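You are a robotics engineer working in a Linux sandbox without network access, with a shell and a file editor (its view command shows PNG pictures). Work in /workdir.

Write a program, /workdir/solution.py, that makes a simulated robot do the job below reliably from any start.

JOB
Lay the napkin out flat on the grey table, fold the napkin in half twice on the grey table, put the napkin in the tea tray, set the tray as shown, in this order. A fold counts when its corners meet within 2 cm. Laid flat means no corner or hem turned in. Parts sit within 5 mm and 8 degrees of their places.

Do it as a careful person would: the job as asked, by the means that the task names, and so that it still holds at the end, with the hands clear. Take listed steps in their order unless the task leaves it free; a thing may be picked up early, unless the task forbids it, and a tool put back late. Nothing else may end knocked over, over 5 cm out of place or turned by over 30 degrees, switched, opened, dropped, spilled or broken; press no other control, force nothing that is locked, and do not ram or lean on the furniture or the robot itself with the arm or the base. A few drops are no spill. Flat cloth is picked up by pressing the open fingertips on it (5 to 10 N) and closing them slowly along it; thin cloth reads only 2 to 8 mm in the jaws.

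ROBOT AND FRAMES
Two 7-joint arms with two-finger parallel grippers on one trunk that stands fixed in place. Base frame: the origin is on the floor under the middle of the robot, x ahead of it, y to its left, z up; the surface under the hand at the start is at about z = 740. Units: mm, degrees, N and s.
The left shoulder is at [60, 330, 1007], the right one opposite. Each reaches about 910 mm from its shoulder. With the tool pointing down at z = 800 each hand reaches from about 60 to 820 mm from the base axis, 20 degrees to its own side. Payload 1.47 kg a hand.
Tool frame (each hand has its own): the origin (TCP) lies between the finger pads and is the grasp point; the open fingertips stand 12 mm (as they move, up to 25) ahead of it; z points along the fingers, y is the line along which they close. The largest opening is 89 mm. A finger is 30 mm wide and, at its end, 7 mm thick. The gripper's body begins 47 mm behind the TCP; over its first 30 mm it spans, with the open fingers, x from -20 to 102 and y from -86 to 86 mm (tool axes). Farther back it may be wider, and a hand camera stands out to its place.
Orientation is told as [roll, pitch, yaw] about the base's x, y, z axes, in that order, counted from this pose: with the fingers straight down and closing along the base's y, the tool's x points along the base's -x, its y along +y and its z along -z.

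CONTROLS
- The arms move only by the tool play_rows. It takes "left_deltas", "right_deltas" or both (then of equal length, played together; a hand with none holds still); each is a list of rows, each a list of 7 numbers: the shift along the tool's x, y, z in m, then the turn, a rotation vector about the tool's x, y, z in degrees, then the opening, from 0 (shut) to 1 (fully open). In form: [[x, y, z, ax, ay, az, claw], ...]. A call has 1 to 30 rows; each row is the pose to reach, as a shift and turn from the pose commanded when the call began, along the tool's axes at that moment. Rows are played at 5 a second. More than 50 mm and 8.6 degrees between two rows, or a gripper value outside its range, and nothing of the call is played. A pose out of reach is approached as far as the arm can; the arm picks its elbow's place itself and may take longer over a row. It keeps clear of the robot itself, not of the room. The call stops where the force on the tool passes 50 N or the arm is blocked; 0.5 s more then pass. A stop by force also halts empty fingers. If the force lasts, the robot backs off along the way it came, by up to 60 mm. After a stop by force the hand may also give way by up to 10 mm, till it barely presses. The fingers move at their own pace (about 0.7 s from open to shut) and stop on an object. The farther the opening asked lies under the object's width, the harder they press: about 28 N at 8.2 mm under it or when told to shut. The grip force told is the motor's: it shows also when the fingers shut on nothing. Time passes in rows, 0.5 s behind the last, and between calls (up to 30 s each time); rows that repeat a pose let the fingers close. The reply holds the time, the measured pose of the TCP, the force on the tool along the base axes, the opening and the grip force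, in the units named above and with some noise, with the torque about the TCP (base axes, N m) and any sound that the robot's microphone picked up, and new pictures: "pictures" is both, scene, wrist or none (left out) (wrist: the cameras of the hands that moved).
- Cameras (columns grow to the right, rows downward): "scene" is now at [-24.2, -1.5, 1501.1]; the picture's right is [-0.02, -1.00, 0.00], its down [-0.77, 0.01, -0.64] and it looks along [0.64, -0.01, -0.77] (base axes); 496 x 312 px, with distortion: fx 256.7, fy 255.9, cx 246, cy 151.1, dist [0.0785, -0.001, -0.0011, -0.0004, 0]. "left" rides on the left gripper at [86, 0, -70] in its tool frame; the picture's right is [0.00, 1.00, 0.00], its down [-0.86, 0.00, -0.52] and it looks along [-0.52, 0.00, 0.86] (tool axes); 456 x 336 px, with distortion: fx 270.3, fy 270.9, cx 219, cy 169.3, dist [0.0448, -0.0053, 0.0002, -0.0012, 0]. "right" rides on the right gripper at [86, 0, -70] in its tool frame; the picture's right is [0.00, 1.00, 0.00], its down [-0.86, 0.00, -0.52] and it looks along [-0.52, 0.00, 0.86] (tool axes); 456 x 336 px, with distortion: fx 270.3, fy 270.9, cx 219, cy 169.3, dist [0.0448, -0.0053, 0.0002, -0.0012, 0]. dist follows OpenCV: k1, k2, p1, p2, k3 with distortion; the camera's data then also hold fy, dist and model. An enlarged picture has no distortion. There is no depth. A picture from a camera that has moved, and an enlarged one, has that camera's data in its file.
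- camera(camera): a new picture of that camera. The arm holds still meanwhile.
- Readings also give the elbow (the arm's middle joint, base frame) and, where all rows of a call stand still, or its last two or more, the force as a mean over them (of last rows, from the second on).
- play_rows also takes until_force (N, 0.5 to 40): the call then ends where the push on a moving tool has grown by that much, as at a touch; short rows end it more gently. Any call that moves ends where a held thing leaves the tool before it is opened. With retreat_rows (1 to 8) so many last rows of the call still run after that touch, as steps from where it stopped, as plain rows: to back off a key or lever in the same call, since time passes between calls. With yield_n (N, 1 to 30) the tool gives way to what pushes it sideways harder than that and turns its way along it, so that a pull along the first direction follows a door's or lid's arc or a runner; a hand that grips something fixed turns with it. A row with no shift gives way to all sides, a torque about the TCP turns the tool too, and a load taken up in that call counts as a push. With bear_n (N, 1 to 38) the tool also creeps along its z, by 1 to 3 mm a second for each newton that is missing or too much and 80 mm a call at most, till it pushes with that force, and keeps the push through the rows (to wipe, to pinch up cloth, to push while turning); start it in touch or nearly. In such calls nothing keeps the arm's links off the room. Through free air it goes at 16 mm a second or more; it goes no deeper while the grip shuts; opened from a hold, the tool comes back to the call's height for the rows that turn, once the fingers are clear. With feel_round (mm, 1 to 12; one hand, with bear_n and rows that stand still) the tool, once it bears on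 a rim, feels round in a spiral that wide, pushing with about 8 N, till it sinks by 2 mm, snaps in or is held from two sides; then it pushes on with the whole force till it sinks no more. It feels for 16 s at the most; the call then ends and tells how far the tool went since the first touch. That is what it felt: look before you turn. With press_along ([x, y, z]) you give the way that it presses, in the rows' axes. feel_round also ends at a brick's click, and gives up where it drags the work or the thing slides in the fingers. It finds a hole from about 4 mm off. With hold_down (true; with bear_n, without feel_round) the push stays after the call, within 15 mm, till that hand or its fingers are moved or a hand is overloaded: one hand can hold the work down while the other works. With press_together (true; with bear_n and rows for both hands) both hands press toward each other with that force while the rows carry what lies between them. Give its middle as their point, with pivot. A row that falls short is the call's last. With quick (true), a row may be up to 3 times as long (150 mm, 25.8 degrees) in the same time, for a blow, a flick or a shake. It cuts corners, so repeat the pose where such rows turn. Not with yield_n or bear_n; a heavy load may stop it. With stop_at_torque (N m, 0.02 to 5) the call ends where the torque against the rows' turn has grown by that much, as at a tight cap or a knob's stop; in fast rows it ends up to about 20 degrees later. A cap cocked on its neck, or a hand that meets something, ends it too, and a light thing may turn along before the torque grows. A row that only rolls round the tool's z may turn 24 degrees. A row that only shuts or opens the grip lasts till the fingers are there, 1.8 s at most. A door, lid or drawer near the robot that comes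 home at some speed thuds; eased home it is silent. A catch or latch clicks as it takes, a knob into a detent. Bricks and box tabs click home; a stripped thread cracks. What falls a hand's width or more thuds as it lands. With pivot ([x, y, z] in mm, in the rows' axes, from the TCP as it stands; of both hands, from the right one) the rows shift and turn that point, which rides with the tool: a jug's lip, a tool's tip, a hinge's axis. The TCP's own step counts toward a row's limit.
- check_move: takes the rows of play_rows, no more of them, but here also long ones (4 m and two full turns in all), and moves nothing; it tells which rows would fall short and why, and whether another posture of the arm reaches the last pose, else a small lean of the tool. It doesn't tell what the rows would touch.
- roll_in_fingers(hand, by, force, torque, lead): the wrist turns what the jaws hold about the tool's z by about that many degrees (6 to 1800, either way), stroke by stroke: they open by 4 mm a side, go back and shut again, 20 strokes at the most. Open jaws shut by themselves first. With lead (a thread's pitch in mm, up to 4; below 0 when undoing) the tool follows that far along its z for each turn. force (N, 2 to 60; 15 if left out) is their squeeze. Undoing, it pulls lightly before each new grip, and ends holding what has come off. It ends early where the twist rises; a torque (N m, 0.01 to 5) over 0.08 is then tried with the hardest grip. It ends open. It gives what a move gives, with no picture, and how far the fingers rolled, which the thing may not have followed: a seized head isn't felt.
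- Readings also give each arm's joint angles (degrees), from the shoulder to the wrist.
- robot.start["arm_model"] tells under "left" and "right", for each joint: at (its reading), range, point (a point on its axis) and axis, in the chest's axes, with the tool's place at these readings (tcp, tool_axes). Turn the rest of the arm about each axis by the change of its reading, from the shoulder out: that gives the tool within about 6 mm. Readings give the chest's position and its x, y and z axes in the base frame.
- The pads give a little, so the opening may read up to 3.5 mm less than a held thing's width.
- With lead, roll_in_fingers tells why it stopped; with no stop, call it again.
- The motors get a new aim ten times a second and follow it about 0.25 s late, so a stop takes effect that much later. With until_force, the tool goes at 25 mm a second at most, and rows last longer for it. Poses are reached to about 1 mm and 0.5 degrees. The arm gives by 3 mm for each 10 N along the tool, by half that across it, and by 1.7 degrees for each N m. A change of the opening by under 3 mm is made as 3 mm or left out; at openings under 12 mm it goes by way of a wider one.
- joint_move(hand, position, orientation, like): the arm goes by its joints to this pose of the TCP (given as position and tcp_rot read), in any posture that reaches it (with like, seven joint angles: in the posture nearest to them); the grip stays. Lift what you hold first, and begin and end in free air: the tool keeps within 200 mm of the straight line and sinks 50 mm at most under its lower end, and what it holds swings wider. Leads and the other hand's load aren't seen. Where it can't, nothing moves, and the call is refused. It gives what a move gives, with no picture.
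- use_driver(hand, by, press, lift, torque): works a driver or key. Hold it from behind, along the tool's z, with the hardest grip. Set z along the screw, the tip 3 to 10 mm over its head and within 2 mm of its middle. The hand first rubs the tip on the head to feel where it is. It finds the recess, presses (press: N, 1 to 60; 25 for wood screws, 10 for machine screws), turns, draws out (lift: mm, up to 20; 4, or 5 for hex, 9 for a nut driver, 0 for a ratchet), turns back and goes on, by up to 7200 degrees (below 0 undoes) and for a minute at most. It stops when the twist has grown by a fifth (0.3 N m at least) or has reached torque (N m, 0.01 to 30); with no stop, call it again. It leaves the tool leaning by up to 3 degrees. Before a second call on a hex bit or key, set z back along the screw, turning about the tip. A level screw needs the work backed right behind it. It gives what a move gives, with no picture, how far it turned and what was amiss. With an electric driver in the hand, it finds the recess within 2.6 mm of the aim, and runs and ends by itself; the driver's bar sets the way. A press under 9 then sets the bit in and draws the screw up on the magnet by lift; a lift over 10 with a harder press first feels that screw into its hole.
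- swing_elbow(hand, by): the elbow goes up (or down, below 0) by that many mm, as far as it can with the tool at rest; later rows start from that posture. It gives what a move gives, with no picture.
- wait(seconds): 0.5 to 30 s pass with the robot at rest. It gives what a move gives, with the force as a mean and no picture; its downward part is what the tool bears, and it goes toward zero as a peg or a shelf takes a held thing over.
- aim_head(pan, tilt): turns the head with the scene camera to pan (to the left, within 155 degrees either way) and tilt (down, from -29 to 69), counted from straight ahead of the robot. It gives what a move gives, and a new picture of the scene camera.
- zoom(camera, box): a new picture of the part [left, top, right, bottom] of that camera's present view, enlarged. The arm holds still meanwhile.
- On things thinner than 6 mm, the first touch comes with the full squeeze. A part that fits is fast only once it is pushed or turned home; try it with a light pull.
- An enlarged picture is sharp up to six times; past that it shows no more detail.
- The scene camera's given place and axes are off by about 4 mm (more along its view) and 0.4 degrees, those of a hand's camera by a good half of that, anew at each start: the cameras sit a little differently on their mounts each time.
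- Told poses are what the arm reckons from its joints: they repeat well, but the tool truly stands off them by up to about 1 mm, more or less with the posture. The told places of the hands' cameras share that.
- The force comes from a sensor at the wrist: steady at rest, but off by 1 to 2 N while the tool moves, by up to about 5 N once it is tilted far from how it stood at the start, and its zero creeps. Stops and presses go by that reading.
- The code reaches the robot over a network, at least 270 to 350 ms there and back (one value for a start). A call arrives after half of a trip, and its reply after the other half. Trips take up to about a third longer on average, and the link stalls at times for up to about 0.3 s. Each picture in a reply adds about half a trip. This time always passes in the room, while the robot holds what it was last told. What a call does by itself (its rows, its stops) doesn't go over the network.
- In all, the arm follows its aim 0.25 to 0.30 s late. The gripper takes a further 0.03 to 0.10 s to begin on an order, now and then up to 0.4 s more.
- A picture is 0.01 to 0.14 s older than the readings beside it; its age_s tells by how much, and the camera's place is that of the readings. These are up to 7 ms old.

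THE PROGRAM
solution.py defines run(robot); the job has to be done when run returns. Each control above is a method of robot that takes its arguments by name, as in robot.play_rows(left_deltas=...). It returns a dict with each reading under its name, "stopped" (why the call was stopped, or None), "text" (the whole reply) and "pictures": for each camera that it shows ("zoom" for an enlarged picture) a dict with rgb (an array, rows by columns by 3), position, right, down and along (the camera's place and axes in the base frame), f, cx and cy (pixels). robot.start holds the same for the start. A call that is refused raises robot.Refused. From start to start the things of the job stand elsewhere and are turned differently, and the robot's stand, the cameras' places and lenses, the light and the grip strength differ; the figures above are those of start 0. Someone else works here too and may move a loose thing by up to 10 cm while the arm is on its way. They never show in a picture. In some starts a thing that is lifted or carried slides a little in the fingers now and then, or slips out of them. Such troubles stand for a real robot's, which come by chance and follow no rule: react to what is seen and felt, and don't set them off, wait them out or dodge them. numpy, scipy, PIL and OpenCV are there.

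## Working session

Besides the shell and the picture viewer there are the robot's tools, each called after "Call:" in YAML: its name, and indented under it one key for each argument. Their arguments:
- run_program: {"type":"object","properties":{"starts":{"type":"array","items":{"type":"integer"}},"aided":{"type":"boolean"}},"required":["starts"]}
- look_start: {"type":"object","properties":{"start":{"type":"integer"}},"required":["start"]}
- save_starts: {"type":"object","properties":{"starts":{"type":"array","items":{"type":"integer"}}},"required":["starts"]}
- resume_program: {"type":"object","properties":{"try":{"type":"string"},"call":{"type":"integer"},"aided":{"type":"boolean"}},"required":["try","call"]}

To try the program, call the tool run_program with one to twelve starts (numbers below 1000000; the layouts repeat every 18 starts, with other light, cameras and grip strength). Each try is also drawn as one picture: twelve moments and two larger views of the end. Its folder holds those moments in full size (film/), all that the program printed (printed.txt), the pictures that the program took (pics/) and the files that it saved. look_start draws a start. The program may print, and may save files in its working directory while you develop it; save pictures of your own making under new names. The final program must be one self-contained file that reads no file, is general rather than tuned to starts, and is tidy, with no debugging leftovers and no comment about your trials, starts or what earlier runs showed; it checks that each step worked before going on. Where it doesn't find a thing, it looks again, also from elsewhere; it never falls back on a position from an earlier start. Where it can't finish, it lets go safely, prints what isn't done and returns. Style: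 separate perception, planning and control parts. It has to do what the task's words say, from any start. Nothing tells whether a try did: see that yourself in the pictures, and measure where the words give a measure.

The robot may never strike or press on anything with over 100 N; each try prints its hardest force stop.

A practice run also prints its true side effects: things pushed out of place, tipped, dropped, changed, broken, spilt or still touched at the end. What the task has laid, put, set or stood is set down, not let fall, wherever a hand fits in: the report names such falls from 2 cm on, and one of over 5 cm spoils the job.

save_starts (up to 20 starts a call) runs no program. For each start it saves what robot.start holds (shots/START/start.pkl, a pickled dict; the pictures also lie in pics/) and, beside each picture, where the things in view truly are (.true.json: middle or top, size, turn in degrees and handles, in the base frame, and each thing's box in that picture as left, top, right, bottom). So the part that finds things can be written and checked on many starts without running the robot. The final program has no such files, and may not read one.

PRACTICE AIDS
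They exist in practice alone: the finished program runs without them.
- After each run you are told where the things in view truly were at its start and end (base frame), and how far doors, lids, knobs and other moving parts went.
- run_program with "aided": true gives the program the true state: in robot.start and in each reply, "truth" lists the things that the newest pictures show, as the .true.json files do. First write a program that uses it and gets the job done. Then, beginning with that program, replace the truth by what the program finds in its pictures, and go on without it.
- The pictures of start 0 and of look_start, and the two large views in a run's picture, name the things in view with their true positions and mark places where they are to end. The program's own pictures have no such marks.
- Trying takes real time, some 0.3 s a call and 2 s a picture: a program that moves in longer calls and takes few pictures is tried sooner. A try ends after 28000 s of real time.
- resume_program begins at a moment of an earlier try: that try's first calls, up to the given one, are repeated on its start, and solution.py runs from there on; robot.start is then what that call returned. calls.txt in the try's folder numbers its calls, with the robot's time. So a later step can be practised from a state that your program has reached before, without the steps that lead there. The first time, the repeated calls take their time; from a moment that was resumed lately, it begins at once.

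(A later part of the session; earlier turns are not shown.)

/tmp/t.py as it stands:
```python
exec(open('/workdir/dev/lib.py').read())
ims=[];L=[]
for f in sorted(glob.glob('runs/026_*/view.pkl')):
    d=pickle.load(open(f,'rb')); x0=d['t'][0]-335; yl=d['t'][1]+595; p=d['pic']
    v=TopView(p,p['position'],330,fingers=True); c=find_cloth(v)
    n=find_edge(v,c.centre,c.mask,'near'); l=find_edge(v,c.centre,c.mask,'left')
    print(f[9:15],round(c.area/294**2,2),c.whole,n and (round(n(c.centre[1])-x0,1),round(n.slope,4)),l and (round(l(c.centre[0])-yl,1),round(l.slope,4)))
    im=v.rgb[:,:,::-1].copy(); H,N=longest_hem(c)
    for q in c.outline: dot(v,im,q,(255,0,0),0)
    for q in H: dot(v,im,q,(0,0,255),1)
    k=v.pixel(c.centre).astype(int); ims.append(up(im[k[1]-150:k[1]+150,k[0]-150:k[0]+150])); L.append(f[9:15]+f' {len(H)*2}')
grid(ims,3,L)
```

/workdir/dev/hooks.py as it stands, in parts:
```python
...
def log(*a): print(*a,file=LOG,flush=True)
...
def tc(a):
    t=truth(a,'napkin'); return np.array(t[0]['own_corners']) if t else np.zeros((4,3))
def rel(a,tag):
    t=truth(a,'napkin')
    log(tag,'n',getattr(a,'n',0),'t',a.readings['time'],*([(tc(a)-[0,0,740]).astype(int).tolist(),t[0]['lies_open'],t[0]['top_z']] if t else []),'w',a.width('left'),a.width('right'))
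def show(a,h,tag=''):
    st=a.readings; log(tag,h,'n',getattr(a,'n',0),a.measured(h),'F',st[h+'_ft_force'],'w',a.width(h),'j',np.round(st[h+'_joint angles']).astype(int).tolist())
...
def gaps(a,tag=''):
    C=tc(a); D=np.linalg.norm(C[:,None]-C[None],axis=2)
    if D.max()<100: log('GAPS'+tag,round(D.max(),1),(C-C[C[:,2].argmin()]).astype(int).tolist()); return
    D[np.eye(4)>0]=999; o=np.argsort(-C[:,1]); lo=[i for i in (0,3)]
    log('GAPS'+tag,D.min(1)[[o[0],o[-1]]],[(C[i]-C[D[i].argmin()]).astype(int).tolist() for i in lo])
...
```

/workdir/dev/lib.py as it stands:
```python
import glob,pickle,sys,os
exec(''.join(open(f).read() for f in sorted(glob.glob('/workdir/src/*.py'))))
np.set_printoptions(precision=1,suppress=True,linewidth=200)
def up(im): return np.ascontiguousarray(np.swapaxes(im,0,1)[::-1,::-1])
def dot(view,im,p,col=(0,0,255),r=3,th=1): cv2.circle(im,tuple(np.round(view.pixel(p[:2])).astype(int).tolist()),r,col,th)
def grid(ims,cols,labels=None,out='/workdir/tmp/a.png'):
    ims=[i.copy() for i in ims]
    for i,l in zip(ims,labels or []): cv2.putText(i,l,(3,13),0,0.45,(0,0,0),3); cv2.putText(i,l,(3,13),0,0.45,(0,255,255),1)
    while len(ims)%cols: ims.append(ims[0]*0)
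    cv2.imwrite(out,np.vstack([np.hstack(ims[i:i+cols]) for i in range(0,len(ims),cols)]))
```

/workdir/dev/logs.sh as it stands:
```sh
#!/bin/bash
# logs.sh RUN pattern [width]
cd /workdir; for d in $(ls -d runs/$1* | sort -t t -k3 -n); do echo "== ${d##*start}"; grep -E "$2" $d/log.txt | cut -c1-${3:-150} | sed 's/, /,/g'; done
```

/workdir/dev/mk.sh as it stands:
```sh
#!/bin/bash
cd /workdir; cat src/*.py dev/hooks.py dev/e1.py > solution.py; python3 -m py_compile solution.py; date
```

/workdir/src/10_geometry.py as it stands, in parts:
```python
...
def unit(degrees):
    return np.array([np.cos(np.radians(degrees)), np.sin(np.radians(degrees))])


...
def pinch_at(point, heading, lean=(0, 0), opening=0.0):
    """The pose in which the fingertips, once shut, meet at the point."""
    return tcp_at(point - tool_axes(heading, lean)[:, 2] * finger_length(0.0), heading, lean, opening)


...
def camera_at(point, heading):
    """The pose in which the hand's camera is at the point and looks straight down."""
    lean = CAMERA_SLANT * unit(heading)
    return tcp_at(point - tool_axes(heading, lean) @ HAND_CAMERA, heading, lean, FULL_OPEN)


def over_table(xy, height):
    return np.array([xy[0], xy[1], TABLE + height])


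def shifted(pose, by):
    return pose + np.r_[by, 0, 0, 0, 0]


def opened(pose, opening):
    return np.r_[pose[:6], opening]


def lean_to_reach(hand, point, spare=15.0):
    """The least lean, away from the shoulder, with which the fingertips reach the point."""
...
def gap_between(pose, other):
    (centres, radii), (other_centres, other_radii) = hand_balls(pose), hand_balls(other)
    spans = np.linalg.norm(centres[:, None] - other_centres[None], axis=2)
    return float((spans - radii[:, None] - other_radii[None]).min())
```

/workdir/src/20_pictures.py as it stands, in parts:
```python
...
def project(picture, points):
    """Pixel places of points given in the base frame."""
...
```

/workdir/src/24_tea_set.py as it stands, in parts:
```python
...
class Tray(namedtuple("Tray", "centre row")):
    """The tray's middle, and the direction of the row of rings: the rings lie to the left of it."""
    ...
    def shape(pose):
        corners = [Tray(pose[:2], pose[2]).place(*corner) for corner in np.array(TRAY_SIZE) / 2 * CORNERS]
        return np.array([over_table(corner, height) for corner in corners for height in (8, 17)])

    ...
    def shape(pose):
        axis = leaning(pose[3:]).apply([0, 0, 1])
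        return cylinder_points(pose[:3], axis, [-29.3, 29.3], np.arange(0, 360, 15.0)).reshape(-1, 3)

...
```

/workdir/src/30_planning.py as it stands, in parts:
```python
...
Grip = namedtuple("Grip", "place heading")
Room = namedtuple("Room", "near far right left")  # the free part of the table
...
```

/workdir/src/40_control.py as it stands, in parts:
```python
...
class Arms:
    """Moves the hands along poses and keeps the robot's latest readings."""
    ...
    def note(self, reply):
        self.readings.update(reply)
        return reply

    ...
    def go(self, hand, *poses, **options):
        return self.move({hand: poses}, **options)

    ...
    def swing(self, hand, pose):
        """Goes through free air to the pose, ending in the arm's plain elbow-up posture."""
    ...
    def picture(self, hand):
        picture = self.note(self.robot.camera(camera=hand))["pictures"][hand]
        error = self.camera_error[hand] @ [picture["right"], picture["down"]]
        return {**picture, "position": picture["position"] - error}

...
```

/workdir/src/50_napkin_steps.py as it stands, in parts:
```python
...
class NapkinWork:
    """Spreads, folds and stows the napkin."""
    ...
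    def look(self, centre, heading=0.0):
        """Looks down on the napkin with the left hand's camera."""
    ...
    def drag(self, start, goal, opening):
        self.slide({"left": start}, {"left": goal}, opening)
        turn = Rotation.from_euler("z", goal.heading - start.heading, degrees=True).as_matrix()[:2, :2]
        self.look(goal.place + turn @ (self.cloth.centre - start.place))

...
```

View /workdir/tmp/a.png

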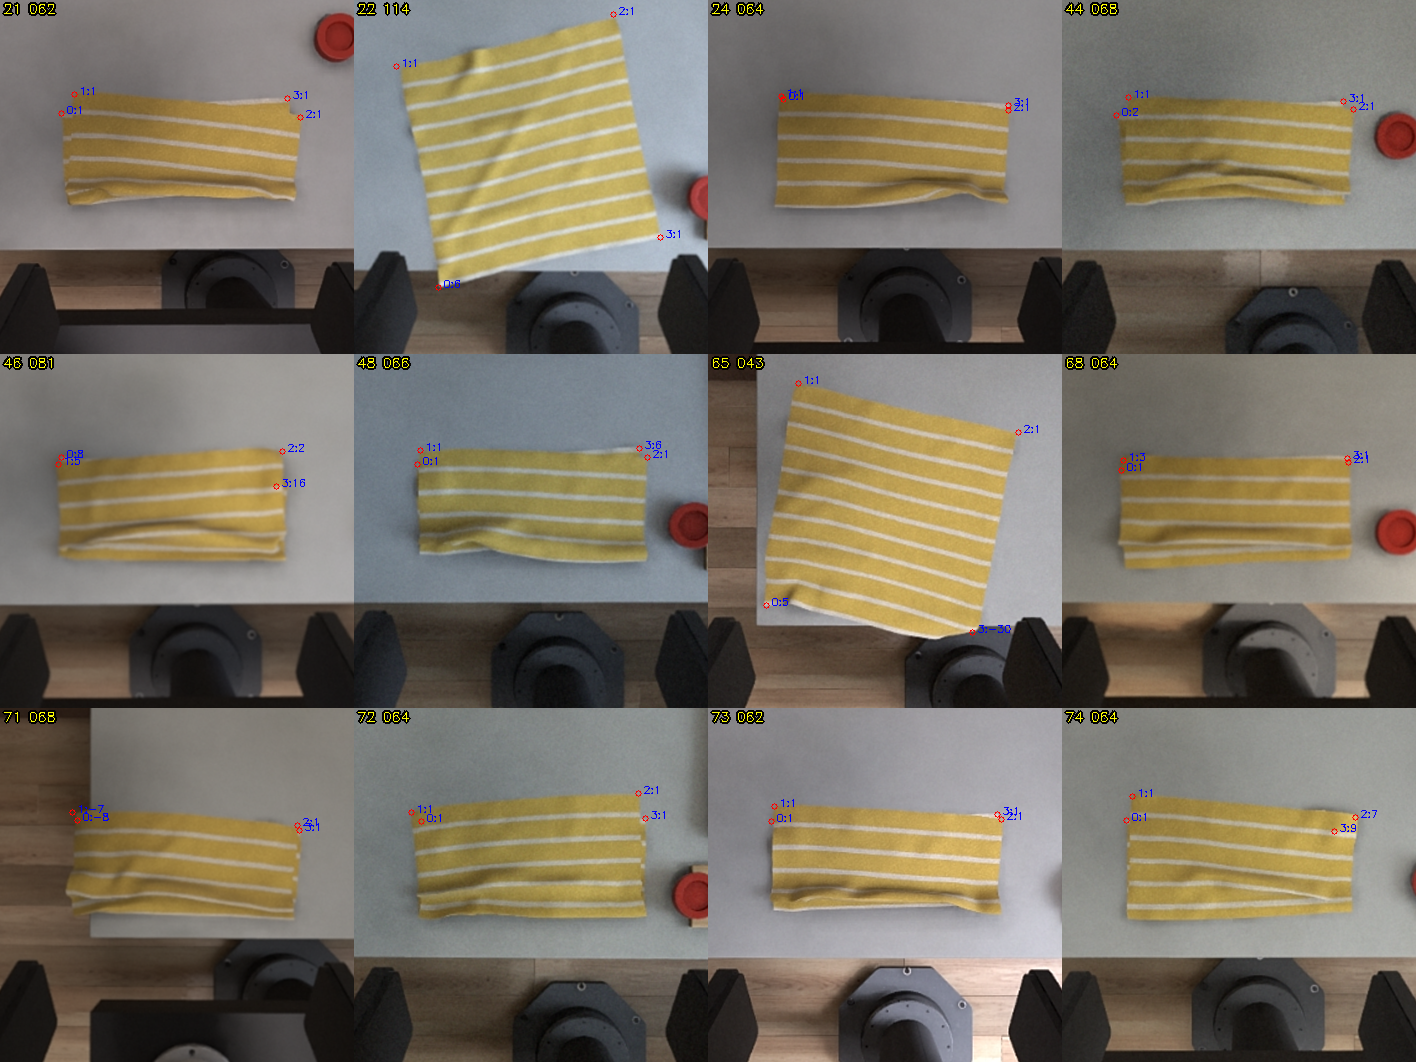

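```bash
cd /workdir && cat dev/e030.py | cut -c1-220; bash dev/logs.sh 030 'GAPS|scoop|pinch|Fail' 140 | head -70
```

```text
def drag(s,start,goal,opening):
    s.slide({'left':start},{'left':goal},opening)
def flatten(w):
    near=w.near(w.lane); left=w.left(near+200)
    hem,inw=longest_hem(w.cloth); k=len(hem)//2; n=unit(azimuth(inw[max(k-10,0):k+10].mean(0)))
    drag(w,Grip(hem[k]+22*n,wrap(azimuth(n),90)),Grip(np.array([near+200,w.lane-125]),90),80)
    c=w.look(np.array([near+190,w.lane+30]))
    far=min(near+330,800)
    plan=((45,[far,left-40]),(-135,[near+70,w.lane-115]),(135,[near+70,left-40]),(-45,[far,w.lane-115]))
    for k in range(10):
        S=w.sheet
        log('sheet',S.size,round(S.angle,1),round(S.worst_gap,1),c.whole,S.white_side)
        if S.worst_gap<11 and S.size.min()>283: return True
        az,goal=plan[k%4]; goal=np.array(goal)
        p=c.outline[np.argmax(c.outline@unit(az))]; p=p-38*unit(azimuth(p-c.centre))
        p=np.array([max(p[0],near+25),min(p[1],left-25)])
        drag(w,Grip(p,90),Grip(goal,90),20)
        c=w.look(c.centre+(goal-p))
def shift_sheet(w,centre,angle):
    S=w.sheet
    drag(w,Grip(S.centre,90+S.angle),Grip(centre,90+angle),80)
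    w.look(centre); S=w.sheet
    log('sheet',S.size,round(S.angle,1),round(S.worst_gap,1),w.cloth.whole,S.white_side,'off',S.centre-centre)
def gaps(a):
    C=tc(a); D=np.linalg.norm(C[:,None]-C[None],axis=2); D[np.eye(4)>0]=999
    log('GAPS',D.min(1),[(C[i]-C[D[i].argmin()]).tolist() for i in (0,2)])
@guarded
def run(robot):
    a=Arms(robot); w=NapkinWork(a); w.lane=true_lane(a); c=np.array(truth(a,'napkin')[0]['centre'][:2]); x0=truth(a,'grey table')[0]['top'][0]-339.5; cy=truth(a,'grey table')[0]['top'][1]
    w.near=Edge(x0,0); w.left=Edge(cy+600,0); w.near_error=0
    a.swing('right',PARKED['right']); c=w.look(c)
    V=start_no()//18
    flatten(w)
    if V==0:
        a.swing('right',tcp_at([350,-450,1050],0,opening=FULL_OPEN))
        e=cy+600; x=x0+175
        for k in range(2):
            shift_sheet(w,np.array([x,e+19-147]),0)
            if abs(w.sheet.sides[1]-e-19)<4 and abs(w.sheet.angle)<1.5: break
        x=w.sheet.centre[0]
        P=lambda y,z,l,o: pinch_at(over_table([x,y],z),0,(0,l),o)
        a.swing('left',P(e+60,120,-60,64)); a.go('left',P(e+50,5,-68,64),P(e+3,1,-68,64),step=20)
        a.go('left',*[P(e+3,1,-68,o) for o in (40,20,8,0,0,0)]); rel(a,'grip')
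        end=e+19-294+16
        a.go('left',*[P(e+3+s*(end-e-3),z,l,0) for s,z,l in ((.02,20,-55),(.15,50,-30),(.35,75,0),(.6,75,20),(.85,45,40),(1,20,50))],step=20,pictures='scene'); rel(a,'carried')
        a.go('left',P(end,20,50,20),P(end,20,50,20),P(end-30,40,50,20),P(end-40,120,30,40),step=15)
        w.look(np.array([x,e-200])); gaps(a)
    else:
        for k in range(2):
            shift_sheet(w,np.array([x0-17+147,w.lane]),0)
            if abs(-w.sheet.sides[2]-x0+17)<4 and abs(w.sheet.angle)<1.5: break
        y=w.sheet.centre[1]; ys={'left':y+129,'right':y-129}
        w.scoop(ys); rel(a,'grip')
        s0=x0+4; end=x0-17+294-21-6
        def P(h,s,z,l):
            p=over_table([s0+s*(end-s0),ys[h]],z)
            return pinch_at(p,90,(l,0) if l>0 else lean_back(h,p+[20,0,0],-l))
        a.move({h:[P(h,*q) for q in ((.05,35,12),(.3,90,-10),(.6,90,-20),(.88,40,-20),(1,14,-20))] for h in HANDS},step=20,pictures='scene'); rel(a,'carried'); show(a,'left'); show(a,'right')
        w.let_go(); a.go('right',PARKED['right'])
        w.look(np.array([x0+200,y])); gaps(a)
== 0
== 2
GAPS [ 30.6 140.4 140.4  30.6] [[19.0,24.0,0.0],[83.0,-113.0,-7.0]]
== 4
GAPS [ 21.1 164.5 164.5  21.1] [[-2.0,21.0,0.0],[113.0,-116.0,-29.0]]
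== 7
GAPS [ 70.8  70.8 138.8 152.8] [[-60.0,34.0,-16.0],[105.0,-86.0,-29.0]]
== 8
== 9
GAPS [ 10.4 176.3 176.3  10.4] [[-3.0,10.0,0.0],[122.0,-127.0,-8.0]]
== 21
GAPS [286.1 284.3 284.3 291.2] [[-286.0,2.0,-7.0],[13.0,-284.0,0.0]]
== 28
GAPS [159.2 159.2 273.1 246.8] [[-137.0,-81.0,0.0],[200.0,-186.0,0.0]]
== 29
GAPS [30.9 30.9 46.6 46.6] [[-13.0,28.0,0.0],[1.0,-43.0,-18.0]]
== 30
GAPS [29.2 29.2 46.  46. ] [[-15.0,25.0,0.0],[-15.0,-40.0,-17.0]]
== 31
GAPS [22.4 22.4 35.9 35.9] [[-4.0,22.0,0.0],[-15.0,-29.0,-15.0]]
== 35
GAPS [ 33.7  33.7 263.5 273.4] [[-23.0,-21.0,13.0],[52.0,-258.0,-13.0]]
```

```bash
cd /workdir && for r in 031 032 033; do echo "=== $r"; sed -n '/^def guarded/,$p' runs/${r}_*/solution.py | tail -n +8 | cut -c1-200 | tail -42; cut -c1-170 runs/${r}_*/log.txt | grep -v ^sheet | tail -12; done
```

```text
=== 031
    import os
    return int(os.getcwd().split('start')[-1])
@guarded
def run(robot):
    a=Arms(robot); x0=360.5; y=-37
    a.swing('left',tcp_at([338,110,790],-90,(0,-80),FULL_OPEN))
    P=lambda i,z,o: lower_finger_at(over_table([x0+i,y],z),90,(12,0),o)
    a.go('right',P(-32,30,86),P(-32,-14,86))
    pic=a.picture('left')
    for q in ((-32,-14,86),(-14,-15,86),(-8,-6,86),(-2,2,86),(3,5,86),(4,5,70),(4,5,54),(4,5,38),(4,5,24),(4,5,12),(4,5,0)):
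        a.go('right',P(*q),step=7); a.close_up('left',pic,over_table([x0+25,y],5)+np.array([[-65,0,-20],[65,0,20]])); rel(a,str(q))
(-32, -14, 86) n 5 t 82.0 [[341, 232, -6], [633, 232, 1], [637, -58, 1], [350, -56, -9]] 0.98 745.0 w 88.8 86.0
(-14, -15, 86) n 7 t 84.0 [[341, 232, -6], [633, 232, 1], [637, -58, 1], [350, -56, -9]] 0.98 745.0 w 88.8 86.0
(-8, -6, 86) n 9 t 85.7 [[341, 232, -6], [633, 232, 1], [637, -58, 1], [354, -53, -5]] 0.98 751.0 w 88.8 86.0
(-2, 2, 86) n 11 t 87.5 [[341, 232, -6], [633, 232, 1], [637, -58, 1], [361, -52, 6]] 0.98 761.0 w 88.8 86.0
(3, 5, 86) n 13 t 89.2 [[341, 232, -6], [633, 232, 1], [637, -58, 1], [366, -51, 12]] 0.97 767.0 w 88.8 86.0
(4, 5, 70) n 15 t 91.0 [[341, 232, -6], [633, 232, 1], [637, -58, 1], [367, -51, 13]] 0.97 768.0 w 88.8 69.6
(4, 5, 54) n 17 t 93.4 [[341, 232, -6], [633, 232, 1], [637, -58, 1], [367, -50, 12]] 0.97 768.0 w 88.8 53.6
(4, 5, 38) n 19 t 95.2 [[341, 232, -6], [633, 232, 1], [637, -58, 1], [367, -50, 14]] 0.97 769.0 w 88.8 37.6
(4, 5, 24) n 21 t 96.8 [[341, 232, -6], [633, 232, 1], [637, -59, 1], [363, -49, 18]] 0.97 770.0 w 88.8 24.0
(4, 5, 12) n 23 t 98.9 [[341, 233, -6], [633, 226, 1], [627, -67, 1], [363, -50, 18]] 0.96 772.0 w 88.8 11.6
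(4, 5, 0) n 25 t 100.5 [[341, 235, -6], [632, 218, 1], [616, -75, 1], [361, -49, 18]] 0.95 772.0 w 88.8 2.0
=== 032
    import os
    return int(os.getcwd().split('start')[-1])
@guarded
def run(robot):
    a=Arms(robot); x0=360.5; y=-37
    a.swing('left',tcp_at([338,110,790],-90,(0,-80),FULL_OPEN))
    P=lambda i,z,o: lower_finger_at(over_table([x0+i,y],z),90,(12,0),o)
    a.go('right',P(-32,30,86),P(-32,-14,86))
    pic=a.picture('left')
    for q in ((-14,-15,86),(-9,-5,86),(-4,12,86),(1,28,86),(6,42,86),(12,30,86),(14,15,86),(14,6,86),(14,6,40),(14,6,24),(14,6,12),(14,6,0)):
        a.go('right',P(*q),step=7); a.close_up('left',pic,over_table([x0+25,y],15)+np.array([[-65,0,-20],[65,0,20]])); rel(a,str(q))
(-14, -15, 86) n 5 t 82.9 [[349, 234, 0], [633, 232, 1], [640, -56, 1], [350, -51, -4]] 0.95 753.0 w 83.2 86.0
(-9, -5, 86) n 7 t 84.8 [[349, 234, 0], [633, 232, 1], [640, -56, 1], [352, -51, -3]] 0.95 753.0 w 82.8 86.0
(-4, 12, 86) n 9 t 86.8 [[349, 234, 0], [633, 232, 1], [640, -56, 1], [357, -51, 13]] 0.95 757.0 w 82.8 86.0
(1, 28, 86) n 11 t 88.8 [[349, 234, 0], [633, 232, 1], [640, -56, 1], [351, -52, -3]] 0.96 753.0 w 82.8 86.0
(6, 42, 86) n 13 t 90.9 [[349, 234, 0], [633, 232, 1], [640, -56, 1], [351, -52, -3]] 0.96 753.0 w 82.8 86.0
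(12, 30, 86) n 15 t 92.7 [[349, 234, 0], [633, 232, 1], [640, -56, 1], [351, -52, -3]] 0.96 753.0 w 83.2 86.0
(14, 15, 86) n 17 t 94.8 [[349, 234, 0], [633, 232, 1], [640, -56, 1], [351, -52, -3]] 0.96 753.0 w 83.2 86.0
(14, 6, 86) n 19 t 96.7 [[349, 234, 0], [633, 232, 1], [640, -56, 1], [351, -52, -3]] 0.96 753.0 w 83.2 86.0
(14, 6, 40) n 21 t 98.9 [[349, 234, 0], [633, 232, 1], [640, -56, 1], [351, -52, -3]] 0.96 753.0 w 83.2 40.0
(14, 6, 24) n 23 t 100.7 [[349, 234, 0], [633, 232, 1], [640, -56, 1], [351, -52, -3]] 0.96 753.0 w 83.2 23.6
(14, 6, 12) n 25 t 102.9 [[349, 234, 0], [633, 232, 1], [640, -56, 1], [351, -52, -3]] 0.96 753.0 w 83.2 11.6
(14, 6, 0) n 27 t 104.5 [[349, 234, 0], [633, 232, 1], [640, -56, 1], [351, -52, -3]] 0.96 753.0 w 83.2 0.0
=== 033
    import os
    return int(os.getcwd().split('start')[-1])
def gaps(a):
    C=tc(a); D=np.linalg.norm(C[:,None]-C[None],axis=2); D[np.eye(4)>0]=999
    log('GAPS',D.min(1),[(C[i]-C[D[i].argmin()]).tolist() for i in (0,2)])
@guarded
def run(robot):
    a=Arms(robot); w=NapkinWork(a); x0=360.5
    w.look(np.array([495.,120])); S=w.sheet; log(S.centre,S.size,S.angle,tc(a).mean(0))
    g={h:Grip(S.centre+s*S.normals[1]*(S.size[1]/2-35),90+S.angle) for h,s in zip(HANDS,(1,-1))}
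    log(w.pinch(g)); rel(a,'pinched'); pic=a.picture('scene')
    y=S.centre[1]; half=distance(g['left'].place,g['right'].place)/2
    def P(u,z,l): return {h:pinch_at(over_table([x0+u,y+s*half],z),90,(l,0)) for h,s in zip(HANDS,(1,-1))}
    for q in ((150,110,0),(150,165,0),(270,165,10),(240,135,10),(170,70,15),(110,30,20),(70,10,25)):
        a.move({h:[p] for h,p in P(*q).items()},step=20); a.close_up('scene',pic,np.array([[x0,y-200,740],[x0+300,y+200,900],[x0,y+200,740]])); rel(a,str(q))
    poses={h:a.pose(h) for h in HANDS}
    path = ((0, 0, 12), (4, 0, 24), (10, 1, 28), (24, 8, 28), (36, 35, 28), (30, 90, 40))
    a.move({h: [opened(shifted(poses[h], [-on, 0, up]), opening) for on, up, opening in path] for h in HANDS}, step=20)
    a.go('right',PARKED['right']); w.look(np.array([x0+150,y])); gaps(a); a.close_up('left',w.cloth.view.picture,np.array([[x0,y-170,740],[x0+260,y+170,740]]))
[494.9 124.6] [283.4 285.3] -0.38479413548095176 [493.2 122.  740.2]
True
pinched n 9 t 138.3 [[382, 271, 12], [609, 264, 1], [606, -26, 1], [380, -18, 1]] 0.76 801.0 w 1.9 1.9
(150, 110, 0) n 12 t 140.6 [[455, 275, 8], [564, 265, 1], [567, -24, 1], [449, -15, 1]] 0.37 865.0 w 1.9 1.9
(150, 165, 0) n 14 t 142.7 [[485, 275, 50], [539, 263, 38], [525, -26, 35], [520, -11, 35]] 0.12 920.0 w 1.9 1.9
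(270, 165, 10) n 16 t 145.5 [[617, 275, 46], [655, 263, 37], [645, -27, 38], [643, -14, 35]] 0.11 921.0 w 1.9 1.9
(240, 135, 10) n 18 t 147.7 [[579, 274, 17], [621, 262, 7], [606, -27, 6], [605, -13, 4]] 0.1 890.0 w 1.9 1.9
(170, 70, 15) n 20 t 150.2 [[586, 279, 1], [612, 262, 1], [609, -24, 1], [606, -13, 1]] 0.32 825.0 w 1.9 1.9
(110, 30, 20) n 22 t 152.8 [[572, 282, 1], [594, 266, 1], [596, -23, 1], [594, -12, 1]] 0.47 783.0 w 1.9 1.9
(70, 10, 25) n 24 t 155.6 [[543, 282, 1], [562, 266, 1], [562, -25, 1], [564, -14, 1]] 0.48 763.0 w 1.9 1.9
look n 29 t 167.6 [[544, 282, 1], [562, 265, 2], [562, -25, 1], [564, -14, 1]] 0.51 756.0 w 88.8 88.8
GAPS [24.8 24.8 11.2 11.2] [[-18.0, 17.0, -1.0], [-2.0, -11.0, 0.0]]
```

```bash
cd /workdir && cat tmp/t.py; python3 tmp/t.py 039; python3 tmp/t.py 034; sed -n 54,66p runs/039_start68/calls.txt | cut -c1-200
```

```text
exec(open('/workdir/dev/lib.py').read())
import re,ast
for d in sorted(glob.glob('/workdir/runs/'+sys.argv[1]+'*'),key=lambda d:int(d.split('start')[-1])):
    L=open(d+'/log.txt').read().split('\n'); k=[i for i,l in enumerate(L) if l.startswith('pinch')]
    if not k: continue
    k=k[0]; n=int([l for l in L[:k] if l.startswith('look')][-1].split()[2])
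    D=pickle.load(open(d+f'/look_{n:03d}.pkl','rb')); p=D['pic']; v=TopView(p,p['position'],380,fingers=True); S=Sheet(find_cloth(v))
    C=np.array([t for t in D['truth'] if t['name']=='napkin'][0]['own_corners']); g=middle_line(S,14)
    aim=[(g[h].place-C[i,:2].mean(0))@S.normals[0] for h,i in (('left',[0,1]),('right',[2,3]))]
    lat=[(g[h].place-C[i,:2].mean(0))@S.normals[1] for h,i in (('left',[0,1]),('right',[2,3]))]
    P=np.array(ast.literal_eval(re.search(r'\[\[.*\]\]',L[k]).group())); mv=(P[:,:2]-C[:,:2])@S.normals[0]
    print(d.split('start')[-1],'ang',round(S.angle),'aim',np.round(aim),'lat',np.round(lat),'len',np.round([distance(C[0],C[1]),distance(C[2],C[3])]),'z',C[:,2]-740,'mv',np.round(mv),L[k].split(' w ')[1],[l for l in L if l.startswith('GAPS1')][0][17:].replace(' ',''))
21 ang -5 aim [-2.  1.] lat [-11.  14.] len [290. 292.] z [12.  1.  1.  8.] mv [ 44. -33. -50.  38.] 10.5 2.7 [[-25,17,0],[24,17,0]]
24 ang -11 aim [1. 4.] lat [-12.  14.] len [288. 296.] z [12.  2.  1.  1.] mv [ 39. -33. -49.  44.] 2.4 2.4 [-3,-2,0],[7,0,0]]
44 ang -5 aim [-3. -1.] lat [-14.  14.] len [292. 290.] z [1. 1. 1. 9.] mv [ 47. -37. -49.  39.] 3.2 3.2 [[-23,15,1],[11,13,0]]
46 ang 8 aim [ 2. -2.] lat [-14.  17.] len [292. 294.] z [11.  1.  1.  1.] mv [ 38. -52. -33.  48.] 3.2 12.0 [[9,-4,3],[-45,7,14]]
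48 ang -12 aim [-1.  3.] lat [-14.  16.] len [291. 295.] z [1. 1. 1. 1.] mv [ 48. -36. -42.  33.] 2.8 11.2 [[-17,4,0],[12,10,5]]
68 ang -9 aim [2. 4.] lat [-14.  15.] len [290. 295.] z [1. 1. 1. 1.] mv [ 50. -47. -47.  43.] 2.4 3.2 [[-12,2,-2],[5,1,0]]
71 ang -16 aim [-3.  1.] lat [-17.  15.] len [287. 293.] z [4. 1. 1. 1.] mv [ 51. -54. -50.  45.] 2.3 2.0 [[-10,-5,-2],[-4,10,0]]
72 ang -11 aim [-0. -1.] lat [-12.  15.] len [289. 294.] z [6. 1. 1. 1.] mv [ 44. -39. -28.  51.] 11.6 2.0 [[-12,-12,0],[-32,-9,0]]
73 ang -10 aim [-1.  3.] lat [-15.  14.] len [291. 295.] z [ 2.  1.  1. 11.] mv [ 48. -33. -49.  45.] 3.6 2.0 [[-19,3,0],[7,5,0]]
74 ang -13 aim [-0.  3.] lat [-14.  17.] len [289. 293.] z [9. 2. 1. 1.] mv [ 51. -16. -50.  42.] 2.4 3.2 [[-32,8,0],[-18,27,2]]
0 ang -14 aim [-2. -1.] lat [-15.  19.] len [287. 293.] z [8. 1. 1. 1.] mv [ 34. -24. -29.  31.] 7.5 2.0 [[-12,3,-1],[-2,-1,0]]
1 ang -11 aim [0. 2.] lat [-13.  20.] len [291. 293.] z [ 2.  1.  1. 10.] mv [ 43.  -7. -42.  17.] 1.5 2.0 [[-30,20,0],[29,18,0]]
2 ang -13 aim [-0.  5.] lat [-16.  16.] len [290. 294.] z [5. 1. 1. 1.] mv [ 25. -23. -35.  30.] 2.0 11.6 [[1,0,-1],[8,4,7]]
3 ang -17 aim [0. 1.] lat [-9. 18.] len [288. 293.] z [13.  1.  1.  5.] mv [ 23. -25. -25.  28.] 2.1 2.1 [0,-2,-1],[-1,-1,0]]
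4 ang -14 aim [1. 4.] lat [-11.  22.] len [284. 295.] z [2. 5. 1. 1.] mv [ 25. -17. -33.  39.] 1.9 1.9 [-2,-1,-1],[5,0,0]]
6 ang -11 aim [-3.  2.] lat [-8. 15.] len [286. 295.] z [14.  1.  1.  1.] mv [ 34. -29. -28.  31.] 1.9 1.9 [-12,9,-1],[0,6,0]]
8 ang -8 aim [-3. -0.] lat [-14.  13.] len [291. 287.] z [2. 1. 1. 9.] mv [ 36. -27. -26.  35.] 2.0 2.0 [[-20,9,0],[-44,-5,-1]]
10 ang -3 aim [ -0. -11.] lat [-11.   1.] len [285. 265.] z [8. 1. 1. 1.] mv [ 24. -23. -19.  30.] 1.9 1.9 [[-3,-2,-1],[-27,29,1]]
12 ang -1 aim [6. 2.] lat [-11.  11.] len [288. 290.] z [1. 1. 1. 1.] mv [ 14. -33. -32.  27.] 2.1 11.2 [[4,-2,-5],[-21,16,-13]]
14 ang -11 aim [6. 6.] lat [-14.  14.] len [289. 295.] z [1. 1. 1. 1.] mv [ 27. -18. -31.  30.] 2.0 11.2 [[0,4,-1],[13,3,3]]
17 ang -13 aim [0. 4.] lat [-15.  16.] len [283. 295.] z [1. 2. 1. 1.] mv [ 25. -21. -39.  15.] 2.1 2.1 [[-6,7,-2],[30,8,9]]
54 110.8 s joint_move
55 111.1 s camera
56 115.3 s play_rows
57 128.1 s play_rows
58 129.7 s play_rows
59 135.0 s play_rows
60 138.6 s play_rows
61 141.9 s play_rows
62 144.4 s joint_move
63 145.8 s play_rows
64 146.1 s camera
65 150.3 s play_rows
66 154.2 s play_rows
```

```bash
cd /workdir && ls runs/033*/pics runs/031*/pics | head -50; python3 - <<'E'
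import cv2,glob,numpy as np
fs=sorted(glob.glob('/workdir/runs/031*/pics/*zoom*.png'))
print(len(fs))
ims=[cv2.imread(fs[i]) for i in (0,4,9,10)]
print(ims[0].shape)
h=min(i.shape[0] for i in ims); w=min(i.shape[1] for i in ims)
ims=[i[:h,:w] for i in ims]
cv2.imwrite('/workdir/tmp/a.png',np.vstack([np.hstack(ims[:2]),np.hstack(ims[2:])]))
E
```

```text
runs/031_start30/pics:
047_left.json
047_left.png
051_left.json
051_left.png
053_zoom.json
053_zoom.png
056_zoom.json
056_zoom.png
058_zoom.json
058_zoom.png
060_zoom.json
060_zoom.png
063_zoom.json
063_zoom.png
065_zoom.json
065_zoom.png
067_zoom.json
067_zoom.png
070_zoom.json
070_zoom.png
072_zoom.json
072_zoom.png
074_zoom.json
074_zoom.png
077_zoom.json
077_zoom.png

runs/033_start29/pics:
072_left.json
072_left.png
075_left.json
075_left.png
077_left.json
077_left.png
079_left.json
079_left.png
085_scene.json
085_scene.png
087_zoom.json
087_zoom.png
089_zoom.json
089_zoom.png
091_zoom.json
091_zoom.png
094_zoom.json
094_zoom.png
096_zoom.json
096_zoom.png
098_zoom.json
11
(334, 456, 3)
```

View /workdir/tmp/a.png

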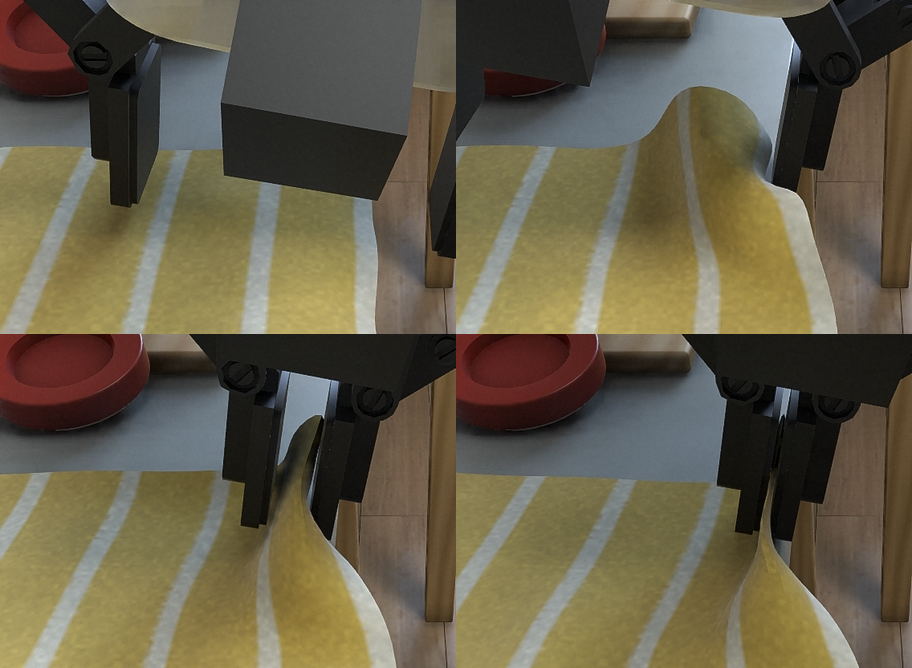

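```bash
cd /workdir && cat > dev/e1.py <<'E'
def zoom(a,centre,half=130):
    p=a.scene; c=project(p,np.array(centre,float)); d=np.linalg.norm(np.array(centre)-p['position']); r=half*p['f']/d
    a.note(a.robot.zoom(camera='scene',box=[int(max(c[0]-1.4*r,0)),int(max(c[1]-r,0)),int(min(c[0]+1.4*r,495)),int(min(c[1]+r,311))]))
    log('zoom',a.n,(tc(a)-[0,0,740]).astype(int).tolist())
@guarded
def run(robot):
    a=Arms(robot); w=NapkinWork(a); w.room=Room(310.5,695,-20,415); tray=Tray(np.array([603.9,-396.]),-1.8)
    a.camera_error['left']=np.array([-2.,0]); a.scene=a.picture('scene')
    w.look(np.array([404.,214])); S=w.sheet; edge=w.room.left; AL=22; OFF=35
    x=w.room.near+130
    centre=np.array([x,edge+28])-OFF*unit(AL)-(S.sides[1]-S.centre@S.normals[1])*unit(AL+90)
    w.drag(Grip(S.centre,90+S.angle),Grip(centre,90+AL),80); gaps(a,'d')
    P=lambda out,z,lean,o: pinch_at(over_table([x,edge+out],z),0,(0,lean),o)
    a.go('left',P(30,130,-50,64),P(45,5,-65,64),P(10,3,-65,64))
    a.go('left',*[P(10,3,-65,o) for o in (64,64,40,20,8,0,0,0)],step=12); rel(a,'scooped')
    meet=np.array([w.room.near+150,80.]); H=190
    L=pinch_at(over_table(meet+[0,OFF],H),90,(0,-AL),0)
    a.go('left',P(10,25,-60,0),P(-30,100,-30,0),pinch_at(over_table([x,edge-70],H),0,(-AL,0),0),L,step=30); rel(a,'meet'); zoom(a,over_table(meet,120))
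    R=lambda z,o: pinch_at(over_table(meet-[0,18+(z-H)*0.27],z),-90,(0,15),o)
    log('gap',gap_between(L,R(H-10,60)))
    a.swing('right',shifted(R(H+60,60),[0,-120,0]))
    a.go('right',R(H+40,60),R(H-10,60),step=20); show(a,'right'); zoom(a,over_table(meet,120))
    a.go('right',*[R(H-10,o) for o in (40,20,8,0,0,0)]); rel(a,'taken')
    a.go('left',opened(L,30),opened(L,30),opened(shifted(L,[0,25,45]),30),opened(shifted(L,[0,160,90]),30),step=25); rel(a,'let go'); zoom(a,over_table(meet,120))
    u=unit(tray.row+90)
    def T(s,z,lean,o=0):
        q=over_table(tray.bed+s*u,z); return pinch_at(q,tray.row,lean*u+lean_to_reach('right',q),o)
    a.go('right',T(150,230,0),step=30); zoom(a,over_table(tray.bed+100*u,80),170)
    a.go('right',T(130,165,15),T(70,125,25),step=20); zoom(a,over_table(tray.bed+50*u,50),170)
    a.go('right',T(0,65,40),T(-55,26,45),step=20); zoom(a,over_table(tray.bed,20),170); show(a,'right')
    a.go('right',T(-55,26,45,22),T(-55,26,45,22),T(-80,46,45,22),T(-90,120,30,40),step=15)
    a.go('right',camera_at(over_table(tray.bed-[30,0],300),0)); p=a.picture('right'); rel(a,'stowed'); gaps(a,'3')
    pickle.dump(dict(pic=p,truth=a.readings.get('truth')),open(f'look_{a.n:03d}.pkl','wb'))
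E
cat > dev/zooms.py <<'E'
exec(open('/workdir/dev/lib.py').read())
# zooms.py DIR cols width [pattern] [last n]
fs=sorted(glob.glob(f'/workdir/runs/{sys.argv[1]}*/pics/*{sys.argv[4] if len(sys.argv)>4 else "zoom"}*.png'))
if len(sys.argv)>5: fs=eval('fs'+sys.argv[5])
W=int(sys.argv[3]); grid([cv2.resize(cv2.imread(f),(W,int(W*0.72)),interpolation=cv2.INTER_AREA) for f in fs],int(sys.argv[2]),[f.split('start')[-1].replace('/pics/',':')[:-4] for f in fs])
E
bash dev/mk.sh; python3 - <<'E'
exec(open('/workdir/dev/lib.py').read())
for AL,AR,d in ((22,15,53),(22,15,45),(25,10,53),(15,10,53),(30,0,53)):
    L=pinch_at(over_table([450,d],190),90,(0,-AL),0); R=pinch_at(over_table([450,0],180),-90,(0,AR),60); print(AL,AR,d,gap_between(L,R))
E
```

```text
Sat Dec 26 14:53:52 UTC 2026
22 15 53 10.40546996683424
22 15 45 2.522388594804063
25 10 53 4.1755341722181925
15 10 53 -25.822696686530893
30 0 53 -9.667225990822033
```

Call:
resume_program:
  try: "039_start68"
  call: 78
  aided: true

```text
start 68: the program ran to its end; ended at 183 s after 1 calls; force stops 0; side effects: none; picture: runs/040_start68/film.png
truly, at the start (base frame, mm): napkin middle [464.0, 275.0, 757.0], its own corners [[435.0, 300.0, 741.0], [527.0, 342.0, 748.0], [579.0, 199.0, 741.0], [416.0, 203.0, 741.0]], 36% lying open; grey table top [650.0, -185.0, 740.0], turned 90.0 degrees; tea tray top [601.0, -446.0, 745.0], turned -92.0 degrees; tea tray middle [603.0, -396.0, 749.0], turned -92.0 degrees; red saucer middle [402.0, -94.0, 747.0], turned -62.0 degrees; green tea beaker middle [392.0, -368.0, 774.0], turned -90.0 degrees; red saucer middle [392.0, -296.0, 756.0], turned -90.0 degrees; green tea beaker middle [392.0, -436.0, 774.0], turned -90.0 degrees; copper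 tea caddy middle [393.0, -591.0, 770.0], turned 34.0 degrees; cup board middle [392.0, -360.0, 744.0], turned -90.0 degrees
truly, at the end (base frame, mm): napkin middle [397.0, 212.0, 744.0], its own corners [[458.0, 144.0, 744.0], [465.0, 144.0, 743.0], [465.0, 142.0, 742.0], [468.0, 141.0, 741.0]], 24% lying open; grey table top [650.0, -185.0, 740.0], turned 90.0 degrees; tea tray top [601.0, -446.0, 745.0], turned -92.0 degrees; tea tray middle [603.0, -396.0, 749.0], turned -92.0 degrees; red saucer middle [402.0, -94.0, 747.0], turned -62.0 degrees; green tea beaker middle [392.0, -368.0, 774.0], turned -90.0 degrees; red saucer middle [392.0, -296.0, 756.0], turned -90.0 degrees; green tea beaker middle [392.0, -436.0, 774.0], turned -90.0 degrees; copper tea caddy middle [393.0, -591.0, 770.0], turned 34.0 degrees; cup board middle [392.0, -360.0, 744.0], turned -90.0 degrees
EXC
```

```bash
cd /workdir && cat runs/040_start68/log.txt
```

```text
 call last):
  File "solution.py", line 1176, in run
    try: f(robot)
         ~^^^^^^^
  File "solution.py", line 1211, in run
    a.camera_error['left']=np.array([-2.,0]); a.scene=a.picture('scene')
                                                      ~~~~~~~~~^^^^^^^^^
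  File "solution.py", line 1202, in pic
    p=_pic(s,c); pickle.dump(dict(pic=p,truth=s.readings.get('truth')),open(f'pic_{s.n:03d}.pkl','wb')); return p
  File "solution.py", line 792, in picture
    error = self.camera_error[hand] @ [picture["right"], picture["down"]]
            ~~~~~~~~~~~~~~~~~^^^^^^
KeyError: 'scene'
```

```bash
cd /workdir && sed -i "s/a.scene=a.picture('scene')/a.scene=a.note(robot.camera(camera='scene'))['pictures']['scene']/" dev/e1.py && bash dev/mk.sh
```

```text
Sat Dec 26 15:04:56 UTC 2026
```

Call:
resume_program:
  try: "039_start68"
  call: 78
  aided: true

```text
start 68: the program ran to its end; ended at 246 s after 29 calls; force stops 0; side effects: none; picture: runs/041_start68/film.png
truly, at the start (base frame, mm): napkin middle [464.0, 275.0, 757.0], its own corners [[435.0, 300.0, 741.0], [527.0, 342.0, 748.0], [579.0, 199.0, 741.0], [416.0, 203.0, 741.0]], 36% lying open; grey table top [650.0, -185.0, 740.0], turned 90.0 degrees; tea tray top [601.0, -446.0, 745.0], turned -92.0 degrees; tea tray middle [603.0, -396.0, 749.0], turned -92.0 degrees; red saucer middle [402.0, -94.0, 747.0], turned -62.0 degrees; green tea beaker middle [392.0, -368.0, 774.0], turned -90.0 degrees; red saucer middle [392.0, -296.0, 756.0], turned -90.0 degrees; green tea beaker middle [392.0, -436.0, 774.0], turned -90.0 degrees; copper tea caddy middle [393.0, -591.0, 770.0], turned 34.0 degrees; cup board middle [392.0, -360.0, 744.0], turned -90.0 degrees
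truly, at the end (base frame, mm): napkin middle [587.0, -446.0, 751.0], its own corners [[517.0, -374.0, 747.0], [528.0, -367.0, 747.0], [536.0, -366.0, 746.0], [533.0, -375.0, 746.0]], 24% lying open; grey table top [650.0, -185.0, 740.0], turned 90.0 degrees; tea tray top [601.0, -446.0, 745.0], turned -92.0 degrees; tea tray middle [603.0, -396.0, 749.0], turned -92.0 degrees; red saucer middle [402.0, -94.0, 747.0], turned -62.0 degrees; green tea beaker middle [392.0, -368.0, 774.0], turned -90.0 degrees; red saucer middle [392.0, -296.0, 756.0], turned -90.0 degrees; green tea beaker middle [392.0, -436.0, 774.0], turned -90.0 degrees; copper tea caddy middle [393.0, -591.0, 770.0], turned 34.0 degrees; cup board middle [392.0, -360.0, 744.0], turned -90.0 degrees
```

```bash
cd /workdir && cat runs/041_start68/log.txt | cut -c1-200; python3 dev/zooms.py 041 3 420
```

```text
look n 3 t 184.0 [[458, 144, 4], [465, 144, 3], [465, 142, 2], [468, 141, 1]] 0.24 759.0 w 88.8 88.8
sheet [403.9 214. ] [141.2 145.1] -0.1 8.2 True 0
look n 9 t 198.2 [[512, 316, 4], [518, 319, 3], [520, 317, 2], [523, 317, 1]] 0.24 761.0 w 88.8 88.8
sheet [435.9 362. ] [141.1 145. ] 21.7 8.5 True 0
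GAPSd 11.4 [[-11, -1, 3], [-5, 2, 2], [-3, 0, 1], [0, 0, 0]]
scooped n 11 t 205.6 [[510, 318, 4], [516, 321, 3], [517, 319, 2], [520, 319, 1]] 0.24 760.0 w 4.4 88.8
meet n 12 t 210.8 [[484, 149, 65], [481, 150, 62], [474, 152, 59], [471, 145, 61]] 0.09 946.0 w 4.0 88.8
zoom 13 [[478, 150, 64], [476, 151, 61], [468, 153, 58], [466, 146, 60]]
gap 7.741334598951447
 right n 16 [461.   58.5 944.6 -89.9   0.1  15.1  60. ] F [0.2, 0.1, 0.1] w 60.0 j [24, 12, 18, 110, 10, 49, 125]
zoom 17 [[484, 149, 64], [481, 150, 62], [475, 152, 58], [472, 145, 61]]
taken n 18 t 226.7 [[496, 154, 69], [490, 155, 65], [482, 152, 60], [479, 144, 61]] 0.08 946.0 w 4.0 3.2
let go n 19 t 229.8 [[505, 138, 63], [501, 138, 58], [491, 141, 54], [485, 133, 57]] 0.09 945.0 w 30.0 3.2
zoom 20 [[508, 135, 62], [504, 135, 58], [495, 138, 54], [487, 130, 57]]
zoom 22 [[543, -260, 99], [547, -263, 93], [551, -273, 89], [552, -275, 95]]
zoom 24 [[523, -318, 9], [533, -320, 6], [541, -331, 6], [536, -330, 7]]
zoom 26 [[518, -374, 7], [528, -367, 7], [536, -366, 6], [533, -375, 6]]
 right n 26 [ 599.7 -518.3  785.3   -1.9    1.8   44.7    0. ] F [0.4, -0.1, 0.0] w 3.2 j [-36, 51, 4, 77, 35, 80, -46]
stowed n 29 t 245.3 [[517, -374, 7], [528, -367, 7], [536, -366, 6], [533, -375, 6]] 0.24 781.0 w 30.0 88.8
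GAPS3 20.6 [[-19, -8, 1], [-8, -1, 1], [0, 0, 0], [-3, -9, 0]]
```

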